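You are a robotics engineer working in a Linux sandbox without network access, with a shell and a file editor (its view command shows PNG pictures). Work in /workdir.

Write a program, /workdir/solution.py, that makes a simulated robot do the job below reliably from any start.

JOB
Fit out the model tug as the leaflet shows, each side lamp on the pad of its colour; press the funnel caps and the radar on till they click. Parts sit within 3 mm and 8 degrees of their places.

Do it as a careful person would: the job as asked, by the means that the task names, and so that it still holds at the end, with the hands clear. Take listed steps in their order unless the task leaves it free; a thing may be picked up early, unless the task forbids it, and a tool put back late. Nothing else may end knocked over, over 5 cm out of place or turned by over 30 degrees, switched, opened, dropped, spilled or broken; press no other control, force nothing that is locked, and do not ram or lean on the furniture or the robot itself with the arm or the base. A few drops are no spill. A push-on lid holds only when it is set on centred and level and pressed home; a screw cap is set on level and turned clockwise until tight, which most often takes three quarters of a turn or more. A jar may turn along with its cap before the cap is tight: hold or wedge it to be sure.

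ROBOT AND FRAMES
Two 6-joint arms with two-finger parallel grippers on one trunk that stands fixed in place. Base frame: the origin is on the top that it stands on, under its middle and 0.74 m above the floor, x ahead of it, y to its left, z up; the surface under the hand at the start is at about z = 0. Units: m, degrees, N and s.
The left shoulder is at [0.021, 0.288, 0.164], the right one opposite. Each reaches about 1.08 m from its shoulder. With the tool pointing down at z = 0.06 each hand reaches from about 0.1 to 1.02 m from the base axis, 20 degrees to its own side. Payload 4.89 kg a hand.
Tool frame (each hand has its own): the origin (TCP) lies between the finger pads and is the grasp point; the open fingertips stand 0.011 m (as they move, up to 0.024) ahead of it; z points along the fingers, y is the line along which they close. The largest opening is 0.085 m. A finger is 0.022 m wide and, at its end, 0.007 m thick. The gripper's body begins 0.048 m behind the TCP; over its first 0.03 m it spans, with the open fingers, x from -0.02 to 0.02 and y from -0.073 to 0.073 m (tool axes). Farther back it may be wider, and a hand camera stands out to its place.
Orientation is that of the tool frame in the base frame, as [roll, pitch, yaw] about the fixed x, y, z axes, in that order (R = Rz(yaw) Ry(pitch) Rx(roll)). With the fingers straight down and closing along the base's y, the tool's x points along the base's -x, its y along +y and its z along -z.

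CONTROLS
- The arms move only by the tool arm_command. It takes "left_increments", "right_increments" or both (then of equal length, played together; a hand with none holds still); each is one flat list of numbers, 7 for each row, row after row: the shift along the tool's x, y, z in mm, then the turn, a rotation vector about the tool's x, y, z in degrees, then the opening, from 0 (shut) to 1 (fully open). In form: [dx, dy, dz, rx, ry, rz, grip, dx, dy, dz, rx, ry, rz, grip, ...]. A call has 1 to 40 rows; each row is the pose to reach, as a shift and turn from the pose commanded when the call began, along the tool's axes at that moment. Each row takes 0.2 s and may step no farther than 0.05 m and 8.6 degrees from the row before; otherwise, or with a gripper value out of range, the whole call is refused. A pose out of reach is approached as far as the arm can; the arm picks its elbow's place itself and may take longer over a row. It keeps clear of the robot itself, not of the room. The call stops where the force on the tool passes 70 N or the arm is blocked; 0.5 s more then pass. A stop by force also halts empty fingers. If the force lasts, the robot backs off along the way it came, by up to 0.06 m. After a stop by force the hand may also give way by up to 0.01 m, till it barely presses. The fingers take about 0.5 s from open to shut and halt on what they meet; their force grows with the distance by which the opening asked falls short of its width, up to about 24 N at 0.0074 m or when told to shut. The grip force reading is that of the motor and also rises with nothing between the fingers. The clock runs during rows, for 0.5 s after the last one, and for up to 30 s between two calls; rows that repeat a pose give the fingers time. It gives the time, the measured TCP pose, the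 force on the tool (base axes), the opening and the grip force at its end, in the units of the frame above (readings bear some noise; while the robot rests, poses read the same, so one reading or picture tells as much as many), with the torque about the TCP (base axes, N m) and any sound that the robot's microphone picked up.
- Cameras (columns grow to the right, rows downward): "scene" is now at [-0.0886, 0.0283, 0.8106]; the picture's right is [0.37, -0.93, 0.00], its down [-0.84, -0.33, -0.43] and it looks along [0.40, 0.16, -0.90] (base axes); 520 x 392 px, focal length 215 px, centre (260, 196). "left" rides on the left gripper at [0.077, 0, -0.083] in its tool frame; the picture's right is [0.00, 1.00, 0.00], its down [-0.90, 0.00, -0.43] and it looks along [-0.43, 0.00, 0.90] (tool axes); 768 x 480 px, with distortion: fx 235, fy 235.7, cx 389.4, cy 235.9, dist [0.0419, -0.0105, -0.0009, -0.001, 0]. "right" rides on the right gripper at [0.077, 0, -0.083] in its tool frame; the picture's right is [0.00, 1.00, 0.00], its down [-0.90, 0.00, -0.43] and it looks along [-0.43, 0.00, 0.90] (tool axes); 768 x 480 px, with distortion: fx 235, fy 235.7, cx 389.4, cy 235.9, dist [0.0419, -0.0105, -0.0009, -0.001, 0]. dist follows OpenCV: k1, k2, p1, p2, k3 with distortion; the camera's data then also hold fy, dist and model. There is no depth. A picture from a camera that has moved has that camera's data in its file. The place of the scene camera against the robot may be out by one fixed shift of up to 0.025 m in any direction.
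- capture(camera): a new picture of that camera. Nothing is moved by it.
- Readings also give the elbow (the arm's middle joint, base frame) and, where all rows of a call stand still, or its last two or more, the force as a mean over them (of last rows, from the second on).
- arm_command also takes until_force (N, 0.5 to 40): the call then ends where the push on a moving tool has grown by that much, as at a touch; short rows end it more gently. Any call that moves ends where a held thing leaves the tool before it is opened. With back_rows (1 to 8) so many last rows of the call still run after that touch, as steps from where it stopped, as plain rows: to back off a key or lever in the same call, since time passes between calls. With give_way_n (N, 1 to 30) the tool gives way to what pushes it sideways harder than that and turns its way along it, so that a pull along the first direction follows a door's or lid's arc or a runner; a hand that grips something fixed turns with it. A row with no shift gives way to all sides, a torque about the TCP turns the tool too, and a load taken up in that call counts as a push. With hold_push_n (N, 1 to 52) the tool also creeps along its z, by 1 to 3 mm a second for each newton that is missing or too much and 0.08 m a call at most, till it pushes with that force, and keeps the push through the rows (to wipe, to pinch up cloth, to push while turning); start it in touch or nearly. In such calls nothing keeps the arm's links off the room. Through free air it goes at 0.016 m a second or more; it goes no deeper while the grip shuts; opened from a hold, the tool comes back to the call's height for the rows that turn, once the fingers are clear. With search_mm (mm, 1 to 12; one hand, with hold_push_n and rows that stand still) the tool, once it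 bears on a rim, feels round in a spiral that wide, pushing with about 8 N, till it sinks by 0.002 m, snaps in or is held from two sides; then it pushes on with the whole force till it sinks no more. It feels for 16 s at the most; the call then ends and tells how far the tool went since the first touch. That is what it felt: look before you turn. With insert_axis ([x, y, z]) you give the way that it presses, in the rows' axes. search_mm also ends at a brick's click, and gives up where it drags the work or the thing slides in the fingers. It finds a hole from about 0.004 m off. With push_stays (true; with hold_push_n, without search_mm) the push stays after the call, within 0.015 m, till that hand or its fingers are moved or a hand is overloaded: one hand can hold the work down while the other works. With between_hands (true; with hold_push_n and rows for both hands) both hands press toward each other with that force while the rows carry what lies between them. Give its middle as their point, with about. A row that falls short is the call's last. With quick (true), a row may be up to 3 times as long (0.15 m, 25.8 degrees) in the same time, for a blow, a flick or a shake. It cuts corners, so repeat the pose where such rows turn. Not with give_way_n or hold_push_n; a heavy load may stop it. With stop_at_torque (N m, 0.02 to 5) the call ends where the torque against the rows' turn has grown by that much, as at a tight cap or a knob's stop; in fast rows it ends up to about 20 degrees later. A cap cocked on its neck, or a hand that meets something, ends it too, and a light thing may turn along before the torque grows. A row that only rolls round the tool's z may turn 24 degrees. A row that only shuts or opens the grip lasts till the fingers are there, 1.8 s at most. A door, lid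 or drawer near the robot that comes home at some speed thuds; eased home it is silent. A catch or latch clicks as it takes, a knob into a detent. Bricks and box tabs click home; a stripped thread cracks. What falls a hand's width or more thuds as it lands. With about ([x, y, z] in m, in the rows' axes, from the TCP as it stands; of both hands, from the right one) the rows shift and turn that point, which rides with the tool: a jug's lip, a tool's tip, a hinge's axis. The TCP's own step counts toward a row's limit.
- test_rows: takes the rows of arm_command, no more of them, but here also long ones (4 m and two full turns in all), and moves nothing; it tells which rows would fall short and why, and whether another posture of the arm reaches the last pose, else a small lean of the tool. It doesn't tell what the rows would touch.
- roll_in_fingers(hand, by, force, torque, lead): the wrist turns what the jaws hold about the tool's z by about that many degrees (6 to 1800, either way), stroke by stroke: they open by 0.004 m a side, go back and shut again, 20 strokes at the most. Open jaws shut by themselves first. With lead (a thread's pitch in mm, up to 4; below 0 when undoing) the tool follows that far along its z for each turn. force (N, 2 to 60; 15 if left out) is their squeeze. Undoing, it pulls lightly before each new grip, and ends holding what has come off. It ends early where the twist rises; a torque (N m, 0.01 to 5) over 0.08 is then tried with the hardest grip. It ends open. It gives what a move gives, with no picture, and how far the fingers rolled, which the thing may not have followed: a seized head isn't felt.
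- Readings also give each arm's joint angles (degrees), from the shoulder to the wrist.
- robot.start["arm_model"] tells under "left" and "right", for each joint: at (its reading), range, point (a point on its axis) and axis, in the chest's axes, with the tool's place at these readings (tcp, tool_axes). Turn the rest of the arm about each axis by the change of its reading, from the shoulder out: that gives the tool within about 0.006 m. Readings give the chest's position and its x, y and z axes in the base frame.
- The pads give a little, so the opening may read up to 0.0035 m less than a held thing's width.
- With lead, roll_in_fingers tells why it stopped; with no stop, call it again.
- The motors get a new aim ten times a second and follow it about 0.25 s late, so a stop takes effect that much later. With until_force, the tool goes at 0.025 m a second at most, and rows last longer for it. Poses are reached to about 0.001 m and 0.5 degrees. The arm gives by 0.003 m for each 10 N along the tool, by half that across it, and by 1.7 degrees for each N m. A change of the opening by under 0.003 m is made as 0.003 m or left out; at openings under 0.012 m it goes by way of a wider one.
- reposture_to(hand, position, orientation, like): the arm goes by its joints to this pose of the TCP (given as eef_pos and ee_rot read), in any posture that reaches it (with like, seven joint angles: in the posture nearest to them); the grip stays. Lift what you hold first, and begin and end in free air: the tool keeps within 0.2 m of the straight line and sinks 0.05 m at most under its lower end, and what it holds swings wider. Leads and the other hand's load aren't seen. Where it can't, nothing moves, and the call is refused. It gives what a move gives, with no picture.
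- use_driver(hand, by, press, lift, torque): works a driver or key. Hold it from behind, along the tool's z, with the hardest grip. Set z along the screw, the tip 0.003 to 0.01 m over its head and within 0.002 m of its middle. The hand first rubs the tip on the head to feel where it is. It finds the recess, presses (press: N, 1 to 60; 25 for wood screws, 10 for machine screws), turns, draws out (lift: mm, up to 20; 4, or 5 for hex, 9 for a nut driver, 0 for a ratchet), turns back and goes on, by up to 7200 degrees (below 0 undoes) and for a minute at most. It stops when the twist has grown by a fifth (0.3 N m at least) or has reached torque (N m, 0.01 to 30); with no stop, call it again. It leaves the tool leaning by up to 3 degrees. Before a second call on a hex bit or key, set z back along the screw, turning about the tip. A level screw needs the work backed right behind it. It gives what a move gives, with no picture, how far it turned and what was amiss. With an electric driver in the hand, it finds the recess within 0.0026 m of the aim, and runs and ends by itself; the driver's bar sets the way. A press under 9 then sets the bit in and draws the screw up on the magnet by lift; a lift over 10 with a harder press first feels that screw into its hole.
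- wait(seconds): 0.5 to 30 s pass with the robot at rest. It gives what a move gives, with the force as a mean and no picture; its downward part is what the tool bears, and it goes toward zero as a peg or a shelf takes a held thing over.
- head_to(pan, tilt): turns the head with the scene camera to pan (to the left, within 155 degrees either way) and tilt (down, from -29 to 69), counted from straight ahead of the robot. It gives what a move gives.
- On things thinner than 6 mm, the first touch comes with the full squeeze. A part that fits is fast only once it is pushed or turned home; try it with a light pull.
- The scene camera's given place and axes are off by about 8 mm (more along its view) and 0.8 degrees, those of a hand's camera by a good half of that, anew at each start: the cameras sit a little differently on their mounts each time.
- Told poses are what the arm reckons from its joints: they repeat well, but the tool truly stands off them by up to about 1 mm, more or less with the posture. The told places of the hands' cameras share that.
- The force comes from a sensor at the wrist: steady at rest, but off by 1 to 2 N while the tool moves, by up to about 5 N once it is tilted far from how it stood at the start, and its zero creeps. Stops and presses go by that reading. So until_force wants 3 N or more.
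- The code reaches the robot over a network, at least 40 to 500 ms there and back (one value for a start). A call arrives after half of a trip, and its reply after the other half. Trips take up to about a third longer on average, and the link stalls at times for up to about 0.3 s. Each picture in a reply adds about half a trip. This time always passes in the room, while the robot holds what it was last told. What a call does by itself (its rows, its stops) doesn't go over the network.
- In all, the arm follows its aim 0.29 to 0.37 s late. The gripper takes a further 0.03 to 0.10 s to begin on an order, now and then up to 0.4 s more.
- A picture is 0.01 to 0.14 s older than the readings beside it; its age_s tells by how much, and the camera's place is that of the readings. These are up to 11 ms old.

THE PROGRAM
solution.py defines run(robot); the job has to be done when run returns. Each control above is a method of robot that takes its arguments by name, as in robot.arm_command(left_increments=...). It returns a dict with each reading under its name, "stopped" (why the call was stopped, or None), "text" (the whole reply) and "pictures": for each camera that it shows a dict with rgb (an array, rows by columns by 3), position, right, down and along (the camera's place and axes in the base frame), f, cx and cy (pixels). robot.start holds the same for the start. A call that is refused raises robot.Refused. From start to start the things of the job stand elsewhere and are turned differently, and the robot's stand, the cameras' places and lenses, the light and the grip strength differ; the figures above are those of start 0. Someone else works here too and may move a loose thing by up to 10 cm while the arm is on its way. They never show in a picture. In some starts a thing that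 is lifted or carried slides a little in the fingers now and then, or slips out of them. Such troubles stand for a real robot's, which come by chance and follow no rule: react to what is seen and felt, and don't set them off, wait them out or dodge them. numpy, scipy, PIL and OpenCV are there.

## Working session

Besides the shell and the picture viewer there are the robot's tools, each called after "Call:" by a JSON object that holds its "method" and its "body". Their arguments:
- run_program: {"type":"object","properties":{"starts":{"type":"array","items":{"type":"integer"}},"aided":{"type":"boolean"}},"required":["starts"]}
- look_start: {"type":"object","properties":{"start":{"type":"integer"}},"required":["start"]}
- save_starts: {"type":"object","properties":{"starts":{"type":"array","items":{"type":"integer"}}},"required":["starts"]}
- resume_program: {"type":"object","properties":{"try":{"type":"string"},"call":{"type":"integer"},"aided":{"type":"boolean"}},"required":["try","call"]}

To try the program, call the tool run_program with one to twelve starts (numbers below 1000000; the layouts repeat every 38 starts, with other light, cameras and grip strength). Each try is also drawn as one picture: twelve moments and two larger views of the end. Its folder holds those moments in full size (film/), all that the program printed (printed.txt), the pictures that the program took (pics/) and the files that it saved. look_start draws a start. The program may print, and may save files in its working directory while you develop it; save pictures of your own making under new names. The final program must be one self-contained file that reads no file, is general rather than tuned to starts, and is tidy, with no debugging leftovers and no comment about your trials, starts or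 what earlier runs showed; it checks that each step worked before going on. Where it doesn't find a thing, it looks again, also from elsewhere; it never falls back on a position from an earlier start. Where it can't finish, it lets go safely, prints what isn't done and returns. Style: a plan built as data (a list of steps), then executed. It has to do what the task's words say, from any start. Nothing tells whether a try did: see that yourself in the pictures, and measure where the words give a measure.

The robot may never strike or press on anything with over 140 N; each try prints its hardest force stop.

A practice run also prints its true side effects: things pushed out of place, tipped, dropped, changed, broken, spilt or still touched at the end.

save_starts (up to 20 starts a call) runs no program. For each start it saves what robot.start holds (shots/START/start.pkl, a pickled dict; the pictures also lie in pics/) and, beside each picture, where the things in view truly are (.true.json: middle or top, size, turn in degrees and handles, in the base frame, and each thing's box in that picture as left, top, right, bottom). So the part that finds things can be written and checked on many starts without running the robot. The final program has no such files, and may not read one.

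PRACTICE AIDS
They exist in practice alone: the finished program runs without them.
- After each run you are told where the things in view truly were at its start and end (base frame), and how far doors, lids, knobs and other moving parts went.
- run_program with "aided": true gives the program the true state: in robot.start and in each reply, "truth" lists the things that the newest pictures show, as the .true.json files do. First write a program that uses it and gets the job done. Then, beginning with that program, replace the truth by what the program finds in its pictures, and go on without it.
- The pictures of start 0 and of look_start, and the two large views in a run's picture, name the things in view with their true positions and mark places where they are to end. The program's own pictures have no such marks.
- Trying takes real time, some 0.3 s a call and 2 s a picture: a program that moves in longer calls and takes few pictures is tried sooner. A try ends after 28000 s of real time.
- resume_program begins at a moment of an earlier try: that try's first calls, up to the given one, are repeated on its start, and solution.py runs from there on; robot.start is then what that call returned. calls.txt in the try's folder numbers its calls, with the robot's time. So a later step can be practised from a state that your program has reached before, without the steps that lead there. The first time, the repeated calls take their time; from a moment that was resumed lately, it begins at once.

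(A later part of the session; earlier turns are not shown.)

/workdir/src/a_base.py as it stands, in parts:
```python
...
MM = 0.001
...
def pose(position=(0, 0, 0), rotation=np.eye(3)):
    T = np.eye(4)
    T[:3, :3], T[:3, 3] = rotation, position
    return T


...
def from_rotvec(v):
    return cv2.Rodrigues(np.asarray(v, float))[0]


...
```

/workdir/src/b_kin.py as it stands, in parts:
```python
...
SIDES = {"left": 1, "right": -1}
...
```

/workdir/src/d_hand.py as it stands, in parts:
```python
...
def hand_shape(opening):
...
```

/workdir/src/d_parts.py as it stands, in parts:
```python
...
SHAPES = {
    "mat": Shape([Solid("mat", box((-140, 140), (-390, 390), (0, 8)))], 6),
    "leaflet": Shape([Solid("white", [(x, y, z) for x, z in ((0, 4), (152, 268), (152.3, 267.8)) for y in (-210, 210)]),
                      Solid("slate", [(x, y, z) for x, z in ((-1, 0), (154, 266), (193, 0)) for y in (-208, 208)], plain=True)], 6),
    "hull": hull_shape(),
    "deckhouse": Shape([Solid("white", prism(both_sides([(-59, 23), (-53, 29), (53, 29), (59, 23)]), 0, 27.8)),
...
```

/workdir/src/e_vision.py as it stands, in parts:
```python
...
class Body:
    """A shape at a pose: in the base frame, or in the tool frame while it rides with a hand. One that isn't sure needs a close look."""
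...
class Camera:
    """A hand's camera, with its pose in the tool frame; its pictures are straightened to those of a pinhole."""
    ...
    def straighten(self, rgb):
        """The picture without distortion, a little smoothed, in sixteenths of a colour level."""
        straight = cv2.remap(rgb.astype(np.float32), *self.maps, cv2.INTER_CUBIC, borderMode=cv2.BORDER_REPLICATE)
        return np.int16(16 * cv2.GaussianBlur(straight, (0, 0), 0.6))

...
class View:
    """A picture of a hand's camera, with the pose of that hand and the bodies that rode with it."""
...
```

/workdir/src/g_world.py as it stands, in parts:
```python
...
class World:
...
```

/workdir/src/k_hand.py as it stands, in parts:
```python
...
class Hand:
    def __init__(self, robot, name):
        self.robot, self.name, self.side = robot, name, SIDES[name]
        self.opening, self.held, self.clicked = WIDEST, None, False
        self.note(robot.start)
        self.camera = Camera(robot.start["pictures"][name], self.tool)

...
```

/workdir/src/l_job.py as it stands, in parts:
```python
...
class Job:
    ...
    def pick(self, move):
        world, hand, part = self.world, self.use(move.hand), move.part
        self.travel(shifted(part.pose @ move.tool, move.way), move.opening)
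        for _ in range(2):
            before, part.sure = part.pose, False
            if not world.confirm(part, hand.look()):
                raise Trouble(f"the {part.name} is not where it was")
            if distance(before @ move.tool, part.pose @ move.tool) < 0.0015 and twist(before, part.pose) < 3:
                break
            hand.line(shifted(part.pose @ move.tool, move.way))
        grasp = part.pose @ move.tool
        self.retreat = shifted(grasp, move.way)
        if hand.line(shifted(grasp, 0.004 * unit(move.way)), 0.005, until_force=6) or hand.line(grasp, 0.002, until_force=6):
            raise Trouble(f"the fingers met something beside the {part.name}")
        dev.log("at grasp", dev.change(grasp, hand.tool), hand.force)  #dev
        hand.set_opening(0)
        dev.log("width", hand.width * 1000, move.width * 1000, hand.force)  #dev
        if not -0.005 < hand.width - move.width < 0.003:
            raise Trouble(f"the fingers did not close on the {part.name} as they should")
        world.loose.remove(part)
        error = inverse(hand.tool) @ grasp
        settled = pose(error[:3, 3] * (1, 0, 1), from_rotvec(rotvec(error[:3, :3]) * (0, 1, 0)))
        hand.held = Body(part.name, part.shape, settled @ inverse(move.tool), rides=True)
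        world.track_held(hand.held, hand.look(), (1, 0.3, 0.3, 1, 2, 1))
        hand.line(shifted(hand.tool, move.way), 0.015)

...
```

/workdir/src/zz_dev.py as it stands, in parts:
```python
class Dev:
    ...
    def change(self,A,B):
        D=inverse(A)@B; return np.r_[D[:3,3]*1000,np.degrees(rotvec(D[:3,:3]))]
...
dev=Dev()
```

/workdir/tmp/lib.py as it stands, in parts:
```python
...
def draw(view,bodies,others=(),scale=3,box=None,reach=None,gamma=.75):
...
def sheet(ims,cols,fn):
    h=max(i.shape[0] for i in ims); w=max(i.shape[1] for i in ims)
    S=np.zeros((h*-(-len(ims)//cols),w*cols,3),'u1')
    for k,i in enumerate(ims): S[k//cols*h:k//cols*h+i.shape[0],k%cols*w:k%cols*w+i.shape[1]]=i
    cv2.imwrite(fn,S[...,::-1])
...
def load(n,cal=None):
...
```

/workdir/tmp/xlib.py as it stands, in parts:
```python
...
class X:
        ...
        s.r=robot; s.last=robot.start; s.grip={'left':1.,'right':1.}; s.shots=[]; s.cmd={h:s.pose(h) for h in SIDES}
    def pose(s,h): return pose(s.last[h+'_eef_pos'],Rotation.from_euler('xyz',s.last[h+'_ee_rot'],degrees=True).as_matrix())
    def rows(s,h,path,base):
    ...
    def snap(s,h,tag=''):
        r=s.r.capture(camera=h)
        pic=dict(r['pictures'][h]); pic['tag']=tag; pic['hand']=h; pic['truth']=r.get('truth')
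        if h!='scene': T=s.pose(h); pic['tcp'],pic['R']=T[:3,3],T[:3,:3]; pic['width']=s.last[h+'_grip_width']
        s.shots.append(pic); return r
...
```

```bash
cd /workdir; head -120 runs/012_start53/log.txt | cut -c1-220; ls runs/012_start53/pics | head -8
```

```text
45 77s survey 24.64 missing [] hull [199.6 119.2 45.1] -68.64 7.15 work boat:0.59
45 77s STEP 0 bollard cpu 24.65 MB 246
45 77s move Step(part='bollard', seat=(-148, 22, 66), click=False) final right at [ 362. -181.   18.] w16 tilt0 lean0>7 sure=True
47 102s confirm 1.24 [0.5 -1.5 -0.0 0.0 0.0 0.4]
49 104s confirm 1.19 [0.3 0.1 -0.0 0.0 -0.0 0.4]
51 109s at grasp [0.2 -0.3 0.6 0.0 0.2 -0.1] [0.2 -0.1 0.2]
52 110s width 15.60 15.80 [0.1 0.5 0.8]
53 110s held 0.16 [-0.2 -0.3 -0.0] [-0.4 0.5 -0.0]
56 117s hull 0.17 [0.9 1.7 1.8] [-0.3 -0.1 -1.1]
56 117s held 0.18 [-0.1 -0.1 -0.1] [0.0 -0.0 -0.0]
58 119s hull 0.12 [-0.1 -0.6 0.2] [-0.2 0.2 0.3]
58 119s held 0.16 [0.1 -0.0 -0.0] [0.1 0.3 -0.0]
59 120s lined up [0.2 0.1 10.7]
60 123s lowered True [0.5 0.4 5.9] [-0.9 -0.1 -0.7] False
62 124s hull 0.14 [-0.3 -0.2 0.0] [-0.3 0.0 0.3]
62 124s held 0.17 [0.2 0.0 -0.2] [0.2 0.1 -0.0]
63 126s lined up [0.2 0.0 11.0]
64 130s lowered True [0.1 0.4 -1.2] [-1.2 0.7 0.8] False
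67 133s hull 0.19 [0.7 0.9 0.0] [0.2 -0.1 -0.5]
67 133s check 0.72
67 133s STEP 1 bollard cpu 25.42 MB 246
67 133s move Step(part='bollard', seat=(-148, -22, 66), click=False) final right at [403. -89.  18.] w16 tilt0 lean12>8 sure=True
69 137s confirm 1.27 [1.3 -1.1 0.0 -0.0 -0.0 0.4]
71 139s confirm 1.22 [0.1 -0.2 -0.0 0.0 0.0 0.4]
73 144s at grasp [1.0 -0.4 0.1 -0.0 -0.0 -0.1] [0.2 0.2 0.5]
74 145s width 15.60 15.80 [-0.5 0.7 1.5]
75 145s held 0.23 [-0.5 -0.2 -0.1] [-0.4 0.3 0.1]
78 151s hull 0.17 [-1.0 0.2 -0.0] [-0.1 0.2 0.4]
78 151s held 0.18 [0.4 -0.4 -0.4] [0.1 0.9 -0.0]
80 153s hull 0.14 [-0.3 -0.7 -1.0] [-0.5 -0.4 0.0]
80 153s held 0.20 [0.2 -0.1 -0.2] [0.1 0.1 -0.0]
81 155s lined up [0.6 0.1 11.2]
82 156s lined up [0.2 0.2 10.4]
83 160s lowered True [-0.0 0.1 0.3] [-1.1 -0.9 0.4] False
86 163s hull 0.17 [-0.4 0.3 0.1] [-0.1 0.1 -0.0]
86 163s check 0.90
86 163s STEP 2 bollard cpu 26.14 MB 246
86 163s move Step(part='bollard', seat=(108, 27, 66), click=False) final right at [367. -51.  18.] w16 tilt0 lean0>6 sure=True
88 168s confirm 1.23 [-0.8 -2.0 -0.0 -0.0 -0.0 0.3]
90 169s confirm 1.23 [0.1 0.5 0.0 -0.0 0.0 0.6]
92 174s at grasp [-0.8 -0.2 -0.2 -0.4 -0.0 0.2] [-0.5 0.4 0.2]
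93 175s width 15.60 15.80 [0.0 -0.4 1.0]
94 175s held 0.15 [-0.2 -0.2 -0.0] [-0.5 0.9 -0.0]
97 180s hull 0.15 [0.6 1.2 -0.6] [0.1 0.2 0.5]
97 180s held 0.18 [-0.1 -0.3 -0.3] [-0.0 0.4 -0.0]
99 182s hull 0.13 [0.6 0.2 0.5] [-0.1 0.0 0.4]
99 182s held 0.17 [0.1 -0.1 -0.2] [0.1 -0.4 -0.0]
100 183s lined up [-0.9 0.7 11.6]
101 185s lined up [0.6 -0.2 12.7]
102 186s lined up [-0.1 -0.7 12.6]
103 189s lowered False [0.1 0.4 -1.0] [0.6 0.1 1.4] False
106 193s hull 0.03 [1.2 -0.5 1.0] [-0.1 0.2 0.9]
106 193s check 0.69
106 193s STEP 3 bollard cpu 26.80 MB 246
106 193s move Step(part='bollard', seat=(108, -27, 66), click=False) final right at [407. 125.  18.] w16 tilt0 lean0>5 sure=True
108 196s confirm 1.27 [0.6 -1.0 0.0 0.0 0.0 0.3]
110 200s at grasp [0.4 0.1 -0.1 -0.3 0.2 -0.1] [-0.1 0.4 0.1]
111 202s width 15.60 15.80 [0.0 -0.4 0.4]
112 202s held 0.15 [-0.3 -0.2 -0.1] [-0.5 -0.6 -0.0]
116 208s held 0.28 [0.1 -0.3 -0.0] [-0.1 0.1 0.0]
120 217s move Step(part='bollard', seat=(108, -27, 66), click=False) final right at [374. -35.  18.] w16 tilt0 lean0>5 sure=True
122 220s confirm 1.21 [0.2 -1.5 0.1 0.0 0.3 0.3]
124 221s confirm 1.17 [-0.2 0.3 -0.0 0.0 0.0 0.4]
126 226s at grasp [-0.5 -0.6 -0.0 -0.0 -0.5 -0.0] [-0.3 -0.3 0.8]
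127 227s width 15.60 15.80 [0.1 -0.4 0.8]
128 227s held 0.15 [-0.3 -0.3 -0.0] [-0.5 0.8 -0.0]
132 233s held 0.29 [0.4 -0.3 -0.7] [0.4 -0.5 -0.0]
136 242s move Step(part='bollard', seat=(108, -27, 66), click=False) final right at [375. -35.  19.] w16 tilt0 lean0>5 sure=True
138 243s confirm 1.27 [1.2 -1.2 -0.7 0.2 -0.0 0.3]
140 245s confirm 1.29 [-0.1 -0.1 -0.0 -0.0 -0.0 0.2]
142 249s at grasp [-0.2 0.8 -0.3 0.3 -0.0 -0.1] [0.8 -0.2 0.2]
143 251s width 15.60 15.80 [0.4 -0.5 0.6]
144 251s held 0.14 [-0.3 -0.2 -0.0] [-0.4 1.0 -0.0]
148 256s held 0.29 [0.4 -0.4 -0.8] [0.4 -0.5 -0.1]
152 265s move Step(part='bollard', seat=(108, -27, 66), click=False) final right at [375. -35.  19.] w16 tilt0 lean0>5 sure=True
154 266s confirm 1.25 [1.3 -1.0 -0.9 0.1 0.1 0.5]
156 268s confirm 1.25 [0.2 0.1 -0.0 0.0 -0.0 0.4]
158 273s at grasp [0.3 0.2 0.7 -0.2 0.3 0.1] [-0.1 -0.4 0.1]
159 274s width 15.20 15.80 [0.1 0.2 0.3]
160 274s held 0.16 [-0.1 -0.2 -0.0] [-0.4 0.5 -0.0]
164 280s held 0.32 [0.3 -0.3 -0.5] [0.6 -0.1 -0.0]
168 288s move Step(part='bollard', seat=(108, -27, 66), click=False) final right at [374. -34.  19.] w16 tilt0 lean0>5 sure=True
170 290s confirm 1.24 [0.8 -1.1 -0.8 0.1 -0.1 0.4]
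172 292s confirm 1.28 [-0.0 -0.0 -0.0 -0.0 -0.0 0.6]
174 296s at grasp [-0.1 0.1 0.1 0.2 0.3 -0.1] [-0.2 -0.2 0.8]
175 298s width 15.60 15.80 [-0.5 0.2 1.3]
176 298s held 0.16 [-0.5 -0.2 -0.0] [-0.4 0.5 -0.0]
180 303s held 0.32 [0.3 -0.3 -0.6] [0.3 -0.2 -0.0]
184 312s move Step(part='bollard', seat=(108, -27, 66), click=False) final right at [374. -35.  19.] w16 tilt0 lean0>5 sure=True
186 314s confirm 1.27 [1.0 -1.3 -0.6 0.3 -0.2 0.5]
188 315s confirm 1.22 [-0.1 0.0 0.0 -0.0 0.0 0.5]
190 320s at grasp [-0.0 -0.4 -0.4 0.0 -0.3 0.1] [-0.1 -0.2 -0.3]
191 321s width 15.60 15.80 [0.0 0.0 2.3]
192 321s held 0.16 [-0.2 -0.2 -0.0] [-0.6 0.9 -0.0]
196 327s held 0.30 [0.3 -0.2 -0.5] [0.0 -0.3 0.0]
200 335s move Step(part='bollard', seat=(108, -27, 66), click=False) final right at [374. -34.  19.] w16 tilt0 lean0>5 sure=True
202 337s confirm 1.22 [1.1 -1.7 -0.7 -0.1 -0.3 0.3]
204 338s confirm 1.22 [0.0 0.2 -0.0 -0.0 -0.0 0.3]
206 343s at grasp [0.2 -0.1 -0.3 0.1 0.1 -0.0] [-0.1 -0.5 0.5]
207 344s width 15.60 15.80 [-0.1 -0.1 0.5]
208 344s held 0.15 [-0.3 -0.2 -0.0] [-0.5 0.4 -0.0]
212 350s held 0.32 [0.4 -0.3 -0.6] [0.5 -0.2 -0.0]
216 358s move Step(part='bollard', seat=(108, -27, 66), click=False) final right at [374. -34.  18.] w16 tilt0 lean0>5 sure=True
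218 360s confirm 1.29 [0.8 -1.5 -0.4 -0.2 -0.1 0.3]
220 362s confirm 1.24 [0.2 -0.1 0.0 -0.0 -0.0 0.4]
222 366s at grasp [0.2 0.8 0.8 0.1 0.2 0.0] [-0.3 0.0 0.0]
223 368s width 15.60 15.80 [-0.4 0.4 0.0]
224 368s held 0.15 [-0.5 -0.2 -0.1] [-0.5 0.6 -0.0]
228 374s held 0.30 [0.6 -0.2 -1.1] [0.6 0.0 -0.0]
232 382s move Step(part='bollard', seat=(108, -27, 66), click=False) final right at [375. -35.  19.] w16 tilt0 lean0>5 sure=True
234 384s confirm 1.23 [1.1 -1.3 -0.7 0.4 -0.3 0.3]
236 385s confirm 1.20 [0.1 0.3 0.0 -0.0 0.0 0.5]
238 390s at grasp [-0.2 -0.8 0.1 -0.0 -0.0 -0.0] [-0.3 -0.1 -0.5]
239 391s width 15.60 15.80 [-0.5 -0.1 0.0]
240 391s held 0.16 [-0.3 -0.3 -0.0] [-0.3 0.6 -0.0]
244 397s held 0.35 [0.7 -0.3 -1.0] [0.5 0.1 -0.1]
248 405s move Step(part='bollard', seat=(108, -27, 66), click=False) final right at [375. -34.  19.] w16 tilt0 lean0>5 sure=True
250 407s confirm 1.25 [1.2 -0.3 -1.3 0.1 0.1 0.4]
252 408s confirm 1.25 [0.1 -0.2 0.0 -0.0 0.0 0.4]
254 413s at grasp [-0.5 -0.2 0.3 0.1 0.1 -0.4] [-0.6 0.0 -0.2]
000_left.json
000_left.png
000_right.json
000_right.png
000_scene.json
000_scene.png
006_right.json
006_right.png
```

```bash
cd /workdir && export OMP_NUM_THREADS=1 && ls runs/012_start53/pics | tail -5; cat > tmp/rec.py <<'E'
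exec(open('/workdir/tmp/lib.py').read())
from PIL import Image
class Run:
    def __init__(s,name):
        s.dir=glob.glob(f'/workdir/runs/{name}*')[0]; s.calls,s.kept,s.states=pickle.load(open(s.dir+'/record.pkl','rb'))
        s.cams={}
        for h in SIDES:
            p=dict(s.calls[0][2]['pictures'][h]); p['rgb']=np.zeros((480,768,3)); s.cams[h]=Camera(p,np.eye(4))
    def rgb(s,n):
        h=s.calls[n][1]['camera']; return np.array(Image.open(f'{s.dir}/pics/{n:03d}_{h}.png').convert('RGB'))
    def reading(s,n,h):
        while h+'_eef_pos' not in s.calls[n][2]: n-=1
        return s.calls[n][2]
    def state(s,n): return s.states[max([k for k in s.states if s.states[k]['n']<=n] or [min(s.states)])]
    def view(s,n):
        import copy
        h=s.calls[n][1]['camera']; cam=copy.copy(s.cams[h]); cam.pose=s.state(n)['cams'][h]; r=s.reading(n,h)
        T=pose(r[h+'_eef_pos'],Rotation.from_euler('xyz',r[h+'_ee_rot'],degrees=True).as_matrix())
        v=View(cam.straighten(s.rgb(n)),cam,T,[Body('hand',hand_shape(round(r[h+'_grip_width'],3)),np.eye(4),True)]); v.n=n; v.side=h; v.width=r[h+'_grip_width']
        for k in s.kept:
            if k[0]==n and k[1]=='held': v.riders+=[Body(a,SHAPES[a],T,r) for a,T,r in k[4]]
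        return v
    def bodies(s,n,tag=None): return [Body(a,SHAPES[a],T,r) for k in s.kept if k[0]==n and tag in(None,k[1]) for a,T,r in k[4]]
    def world(s,n):
        st=s.state(n); W=World()
        for k in('mat','leaflet','hull'): setattr(W,k,Body(k,SHAPES[k],st[k]))
        W.loose=[Body(a,SHAPES[a],T,sure=u) for a,T,u in st['loose']]; W.fitted=[Body(a,SHAPES[a],T) for a,T in st['fitted']]
        return W
    def show(s,ns,box=(234,130,534,370),scale=2.5,cols=2,reach=None,tag=None):
        ims=[]
        for n in ns:
            v=s.view(n); v.riders=v.riders[:1]; im=draw(v,s.bodies(n,tag),box=box,scale=scale,reach=reach); cv2.putText(im,str(n),(5,20),0,.7,(255,255,0),2); ims.append(im)
        sheet(ims,cols,'/workdir/tmp/o.png')
E
python3 - <<'E'
exec(open('tmp/rec.py').read())
R=Run('012'); R.show([53,56,58,106],reach=1.5)
E
```

```text
317_right.png
321_right.json
321_right.png
326_right.json
326_right.pngTraceback (most recent call last):
  File "<stdin>", line 2, in <module>
  File "<string>", line 32, in show
  File "<string>", line 19, in view
  File "<string>", line 10, in rgb
    fp = builtins.open(filename, "rb")
FileNotFoundError: [Errno 2] No such file or directory: '/workdir/runs/012_start53/pics/056_right.png'
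```

View /workdir/tmp/o.png

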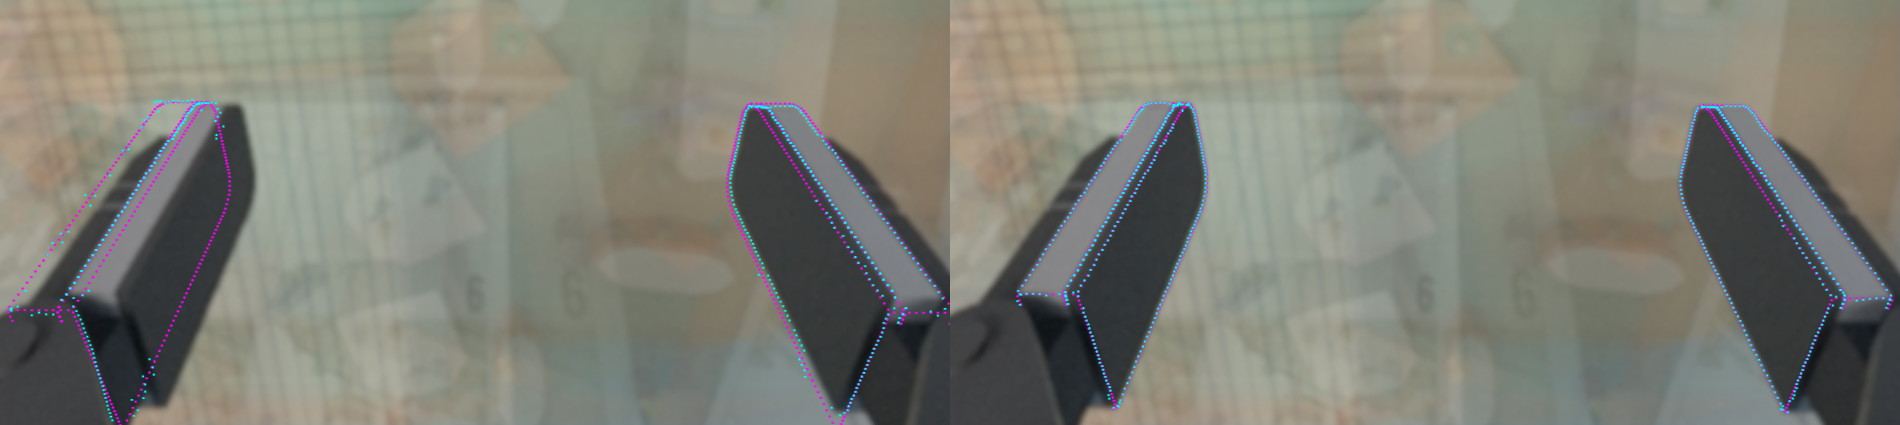

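```bash
cd /workdir && export OMP_NUM_THREADS=1 && python3 - <<'E'
s=open('tmp/rec.py').read()
s=s.replace('''h=s.calls[n][1]['camera']; return np.array(Image.open(f'{s.dir}/pics/{n:03d}_{h}.png').convert('RGB'))''','''files=sorted((f for f in glob.glob(s.dir+'/pics/*.png') if '/000_' not in f),key=lambda f:int(os.path.basename(f).split('_')[0]))
        return np.array(Image.open(files[sum(c[0]=='capture' for c in s.calls[:n])]).convert('RGB'))''')
open('tmp/rec.py','w').write(s)
E
python3 - <<'E'
exec(open('tmp/rec.py').read())
R=Run('012'); R.show([53,56,58,106],reach=1.5,box=(204,110,574,370),scale=2.2)
E
sed -n 44,62p runs/012_start53/calls.txt
```

```text
44 77.0 s arm_command
45 77.2 s capture
46 102.3 s arm_command
47 102.5 s capture
48 104.0 s arm_command
49 104.2 s capture
50 107.6 s arm_command
51 108.8 s arm_command
52 110.3 s arm_command
53 110.5 s capture
54 112.4 s arm_command
55 117.0 s arm_command
56 117.2 s capture
57 119.1 s arm_command
58 119.2 s capture
59 120.5 s arm_command
60 123.0 s arm_command
61 124.2 s arm_command
62 124.3 s capture
```

View /workdir/tmp/o.png

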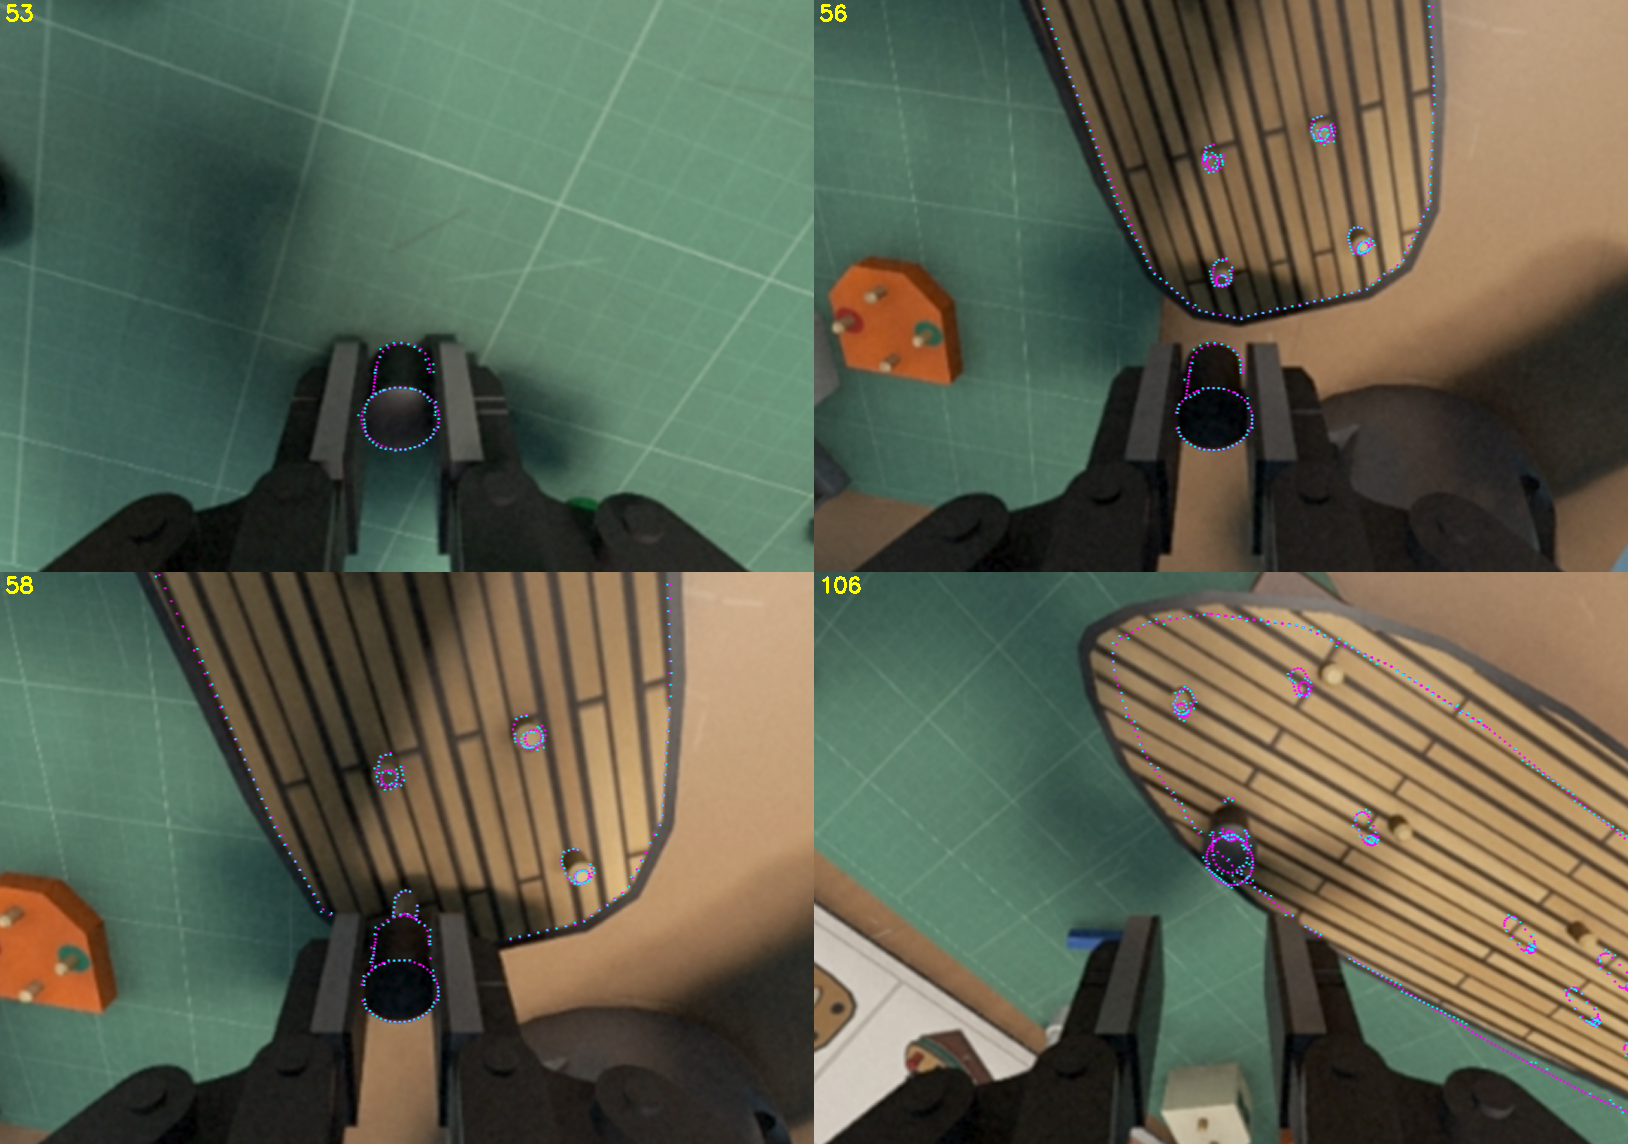

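```bash
cd /workdir && export OMP_NUM_THREADS=1 && python3 - <<'E'
exec(open('tmp/rec.py').read())
R=Run('012')
for n in range(95,109):
    name,kw,r=R.calls[n]
    if name=='capture': p=r['pictures']['right']; print(n,'cap',p['position']*1000,R.view(n).pose[:3,3]*1000,p['age_s'])
    else: print(n,len(kw['right_increments'])//7,np.array(kw['right_increments'][-7:]),np.array(r['right_eef_pos'])*1000,r['right_ee_rot'],r['right_joint angles'],r['right_contact_force'],r['clock'])
for k in R.kept:
    if k[1]=='hull': T=k[4][0][1]; print(k[0],T[:3,3]*1000,Rotation.from_matrix(T[:3,:3]).as_euler('xyz',degrees=True))
print(R.states[0]['mat'])
R.show([97,99,106,86],box=(84,20,684,400),scale=1.4)
E
```

```text
95 5 [ -0.48   0.19 -55.     0.     0.     0.     0.  ] [368.9 -52.6  91.7] [179.8, 0.5, -144.1] [33.6, 7.9, 0.0, 122.1, 130.5, 89.8, -2.3] [-0.3, -0.3, -0.9] 177.4
96 7 [ 47.44 135.84 -73.2    4.5   -5.15 -15.03   0.  ] [251.1  29.3 164.9] [-175.1, 4.8, -128.9] [53.7, 1.9, 0.0, 117.3, 123.8, 95.1, 2.5] [0.5, 0.0, -0.3] 179.6
97 cap [192.8 -30.7 240.7] [195.15 -26.48 234.85] 0.048
98 5 [ 0.99 -0.4  38.69  0.08 -0.79 -0.5   0.  ] [255.6  29.1 127.2] [-174.9, 5.7, -128.4] [53.3, 4.9, 0.0, 121.0, 131.5, 95.3, 1.6] [0.2, 0.1, 0.2] 181.7
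99 cap [196.9 -32.6 201.6] [199.26 -27.85 195.87] 0.026
100 2 [ 0.39 -0.56  5.39 -0.23  0.64 -0.47  0.  ] [255.7  27.9 121. ] [-174.9, 4.9, -127.9] [53.1, 5.6, 0.0, 121.0, 131.5, 95.2, 1.0] [0.4, 0.8, 0.3] 183.4
101 2 [-1.09 -0.29 -0.75 -0.18 -0.11  0.1   0.  ] [256.8  29.  122.2] [-175.3, 5.2, -128.4] [52.9, 5.6, 0.0, 121.0, 131.7, 94.8, 1.3] [-0.1, 0.2, 0.1] 184.6
102 2 [ 0.56 -0.01  0.29  0.18  0.15 -0.42  0.  ] [257.1  28.4 122.1] [-174.9, 4.9, -127.9] [53.0, 5.6, 0.0, 120.9, 131.3, 95.2, 0.9] [-0.4, 0.2, 0.1] 185.8
103 14 [ 0.55  0.74 13.51 -0.18 -0.11  0.1   0.  ] [257.4  28.8 108.9] [-174.9, 4.9, -127.9] [53.0, 7.0, 0.0, 121.7, 133.6, 95.2, 0.9] [0.2, 0.3, 1.5] 189.3
104 2 [0.   0.   0.   0.   0.   0.   0.27] [257.5  28.9 107.9] [-175.3, 5.2, -127.9] [52.8, 6.9, 0.0, 122.1, 134.2, 94.8, 0.7] [0.0, -0.2, 0.2] 190.7
105 6 [ -4.98  -4.49 -54.59   0.     0.     0.     0.27] [257.2  28.6 163.5] [-175.3, 5.2, -127.9] [52.8, 2.0, 0.0, 117.7, 124.8, 94.8, 0.7] [-0.3, 0.5, -0.2] 192.7
106 cap [200.  -33.1 238.9] [202.14 -28.69 232.92] 0.048
107 9 [-160.67  -51.91   91.52   -2.4     6.78   45.01    0.4 ] [407.8 124.9  90.2] [-179.8, -0.1, -173.3] [45.5, 28.1, 0.0, 93.7, 121.6, 90.1, 38.8] [0.0, -0.3, 0.5] 195.8
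108 cap [331.  116.5 173.1] [335.75 118.69 167.04] 0.021
56 [202.86 118.45  10.09] [  6.56  -2.03 -69.71]
58 [202.65 118.56   9.9 ] [  6.32  -1.89 -69.41]
62 [202.82 118.85  10.01] [  6.01  -1.9  -69.09]
67 [202.81 118.19  10.14] [  6.19  -1.92 -69.63]
78 [203.5  119.86   9.78] [  6.06  -1.82 -69.18]
80 [202.52 119.33   9.47] [  5.57  -2.22 -69.19]
86 [202.47 119.83   9.3 ] [  5.45  -2.12 -69.21]
97 [203.15 119.31   9.01] [  5.52  -1.98 -68.69]
99 [203.78 117.89   8.02] [  5.42  -2.01 -68.28]
106 [221.22 106.83 -35.12] [  5.24  -1.91 -67.36]
[[ 1.    0.    0.    0.33]
 [-0.    1.   -0.    0.11]
 [-0.    0.    1.   -0.  ]
 [ 0.    0.    0.    1.  ]]
```

View /workdir/tmp/o.png

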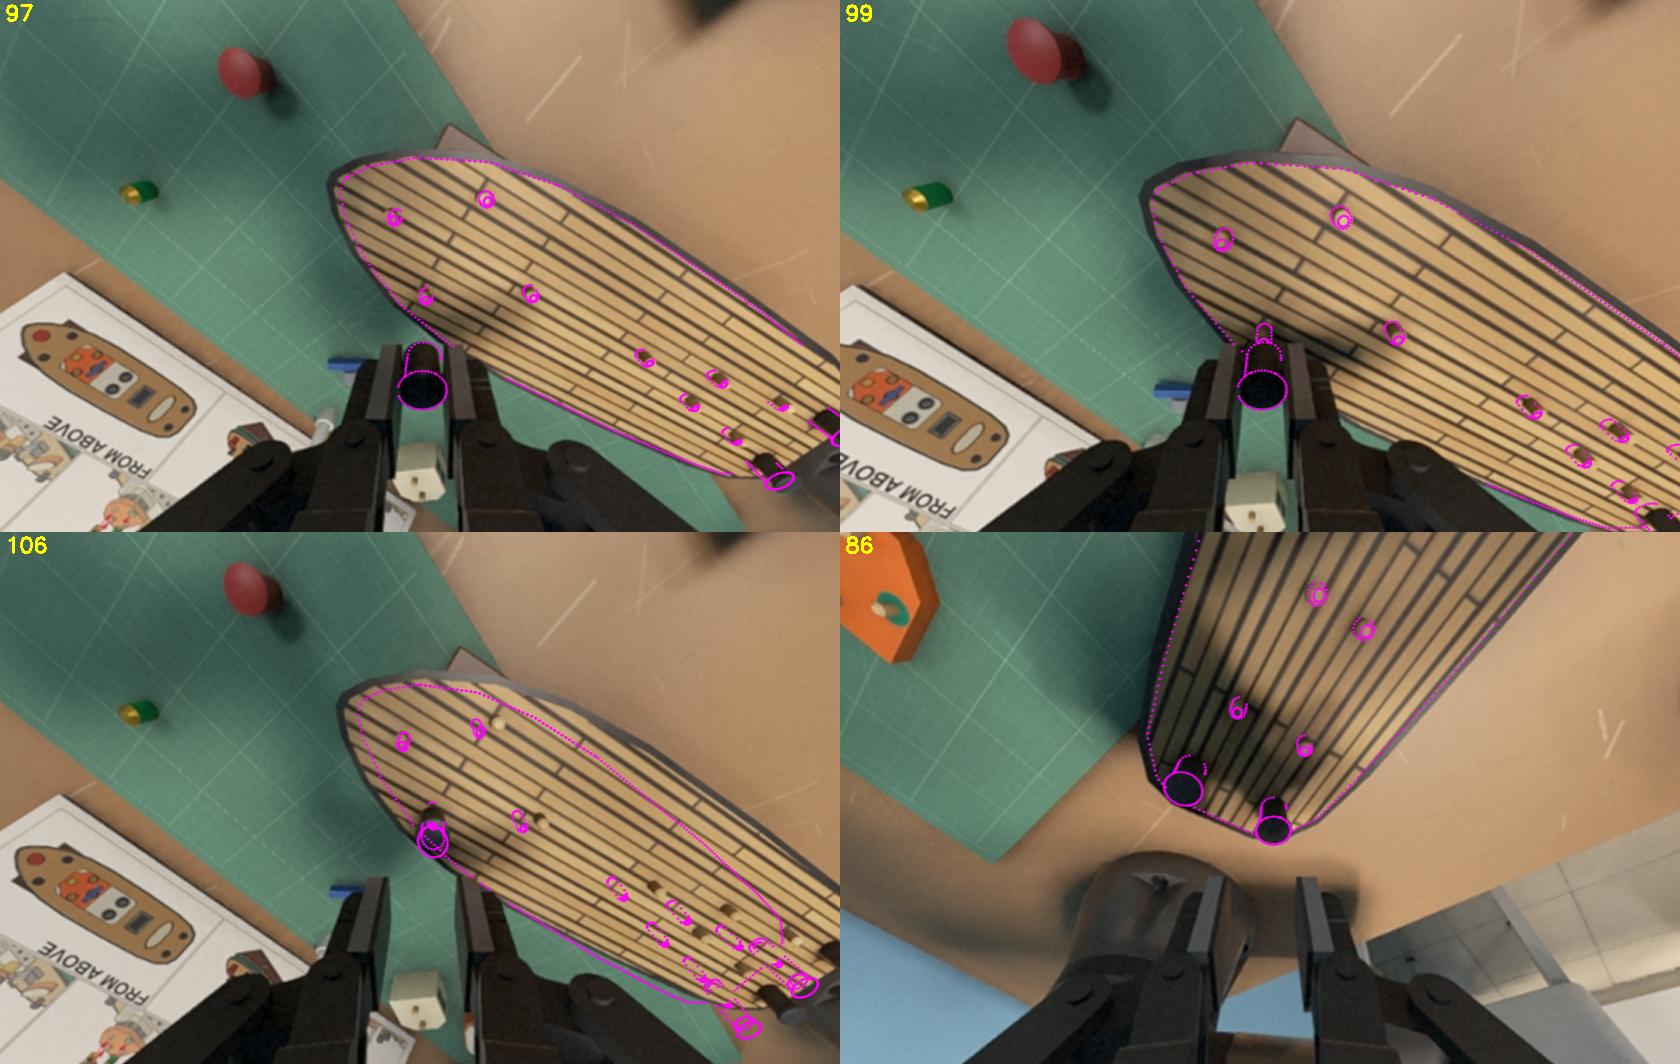

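```bash
cd /workdir && export OMP_NUM_THREADS=1 && grep -v "^left\|^right\|^chest\|^head\|^clock" runs/007_start14/printed.txt | head -30; python3 - <<'E'
exec(open('tmp/rec.py').read())
R=Run('012')
# commanded pose integrated from the rows, against the measured pose
def meas(r): return pose(r['right_eef_pos'],Rotation.from_euler('xyz',r['right_ee_rot'],degrees=True).as_matrix())
M=meas(R.calls[0][2]); C=M.copy(); out=[]
for n,(name,kw,r) in enumerate(R.calls[:125]):
    if 'right_increments' in kw and not isinstance(r,str):
        row=np.array(kw['right_increments'][-7:]); D=pose(row[:3]*MM,from_rotvec(np.radians(row[3:6])))
        M2=meas(r); C=C@D
        if n>45: print(n,len(kw['right_increments'])//7,'row',row[:6],'vs meas+row',dev.change(M@D,M2),'vs cmd',dev.change(C,M2),'U' if 'until_force' in kw else '',r['stopped'] and 'STOP' or '')
        M=M2
        if r['stopped']: C=M.copy()
E
```

```text
arrive [-1.9  2.4  2.1] [0.44 0.27 0.2 ] [0.3, -0.6, 0.0] 16.6
wait [-2.2  2.7  1.2] [0.56 0.21 0.2 ] [0.2, -0.4, 0.1] 17.8
wait [-2.2  2.7  1.2] [0.56 0.21 0.2 ] [0.3, -0.3, 0.1] 19.0
(0, 0, 0) [-2.2  2.7  1.2] [0.56 0.21 0.2 ] [0.3, -0.4, 0.1] 20.1
(0, 0, 0) [-2.2  2.7  1.2] [0.56 0.21 0.2 ] [0.1, -0.1, 0.0] 21.2
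(1, 0, 0) [-2.   2.4  1.2] [0.56 0.21 0.2 ] [0.0, -0.5, -0.1] 22.3
(0, 1, 0) [-1.9  2.6  1.3] [0.56 0.21 0.2 ] [-0.1, -0.7, 0.1] 23.4
(-0.5, 0, 0) [-1.4  2.6  1.3] [0.56 0.21 0.2 ] [0.1, -0.5, 0.1] 24.5
(0, -0.5, 0) [-1.4  3.1  1.3] [0.56 0.21 0.2 ] [0.0, -0.4, 0.3] 25.6
(0.3, 0.3, 0) [-1.7  2.8  1.3] [0.56 0.21 0.2 ] [0.0, -0.5, 0.5] 26.7
(0, 0, -10) [-1.6  2.5  1.8] [0.56 0.21 0.2 ] [0.0, -0.2, 0.3] 27.8
(0, 0, -10) [-1.5  2.9  1.7] [0.56 0.21 0.2 ] [0.1, -0.4, 0.2] 28.9
(0, 0, -10) [-1.8  2.7  1.9] [0.56 0.21 0.2 ] [-0.2, -0.3, 0.2] 29.9
(0, 0, 30) [-2.   2.3  1.4] [0.56 0.21 0.2 ] [-0.4, -0.4, -0.4] 31.0
(30, 0, 0) [-2.2  3.   1.4] [0.53 0.3  0.2 ] [-0.3, -0.7, 0.0] 32.1
(-30, 0, 0) [-1.8  2.4  1.5] [0.6  0.11 0.2 ] [-0.5, -0.3, -0.4] 33.2
(0, 30, 0) [-2.1  3.2  1.4] [0.34 0.23 0.2 ] [0.1, -0.5, 0.0] 34.3
(0, -30, 0) [-2.3  3.4  1.4] [0.56 0.21 0.2 ] [-0.3, -0.8, 0.2] 35.4
(0, 0, -40) [-2.4  2.6  2. ] [0.34 0.23 0.2 ] [-0.3, -1.0, -0.2] 36.5
(0, 0, 40) [-2.3  2.7  1.2] [0.47 0.17 0.2 ] [-0.2, 0.0, -0.3] 37.6
time 22.214099884033203
time 96.60805654525757Traceback (most recent call last):
  File "<stdin>", line 10, in <module>
NameError: name 'dev' is not defined
```

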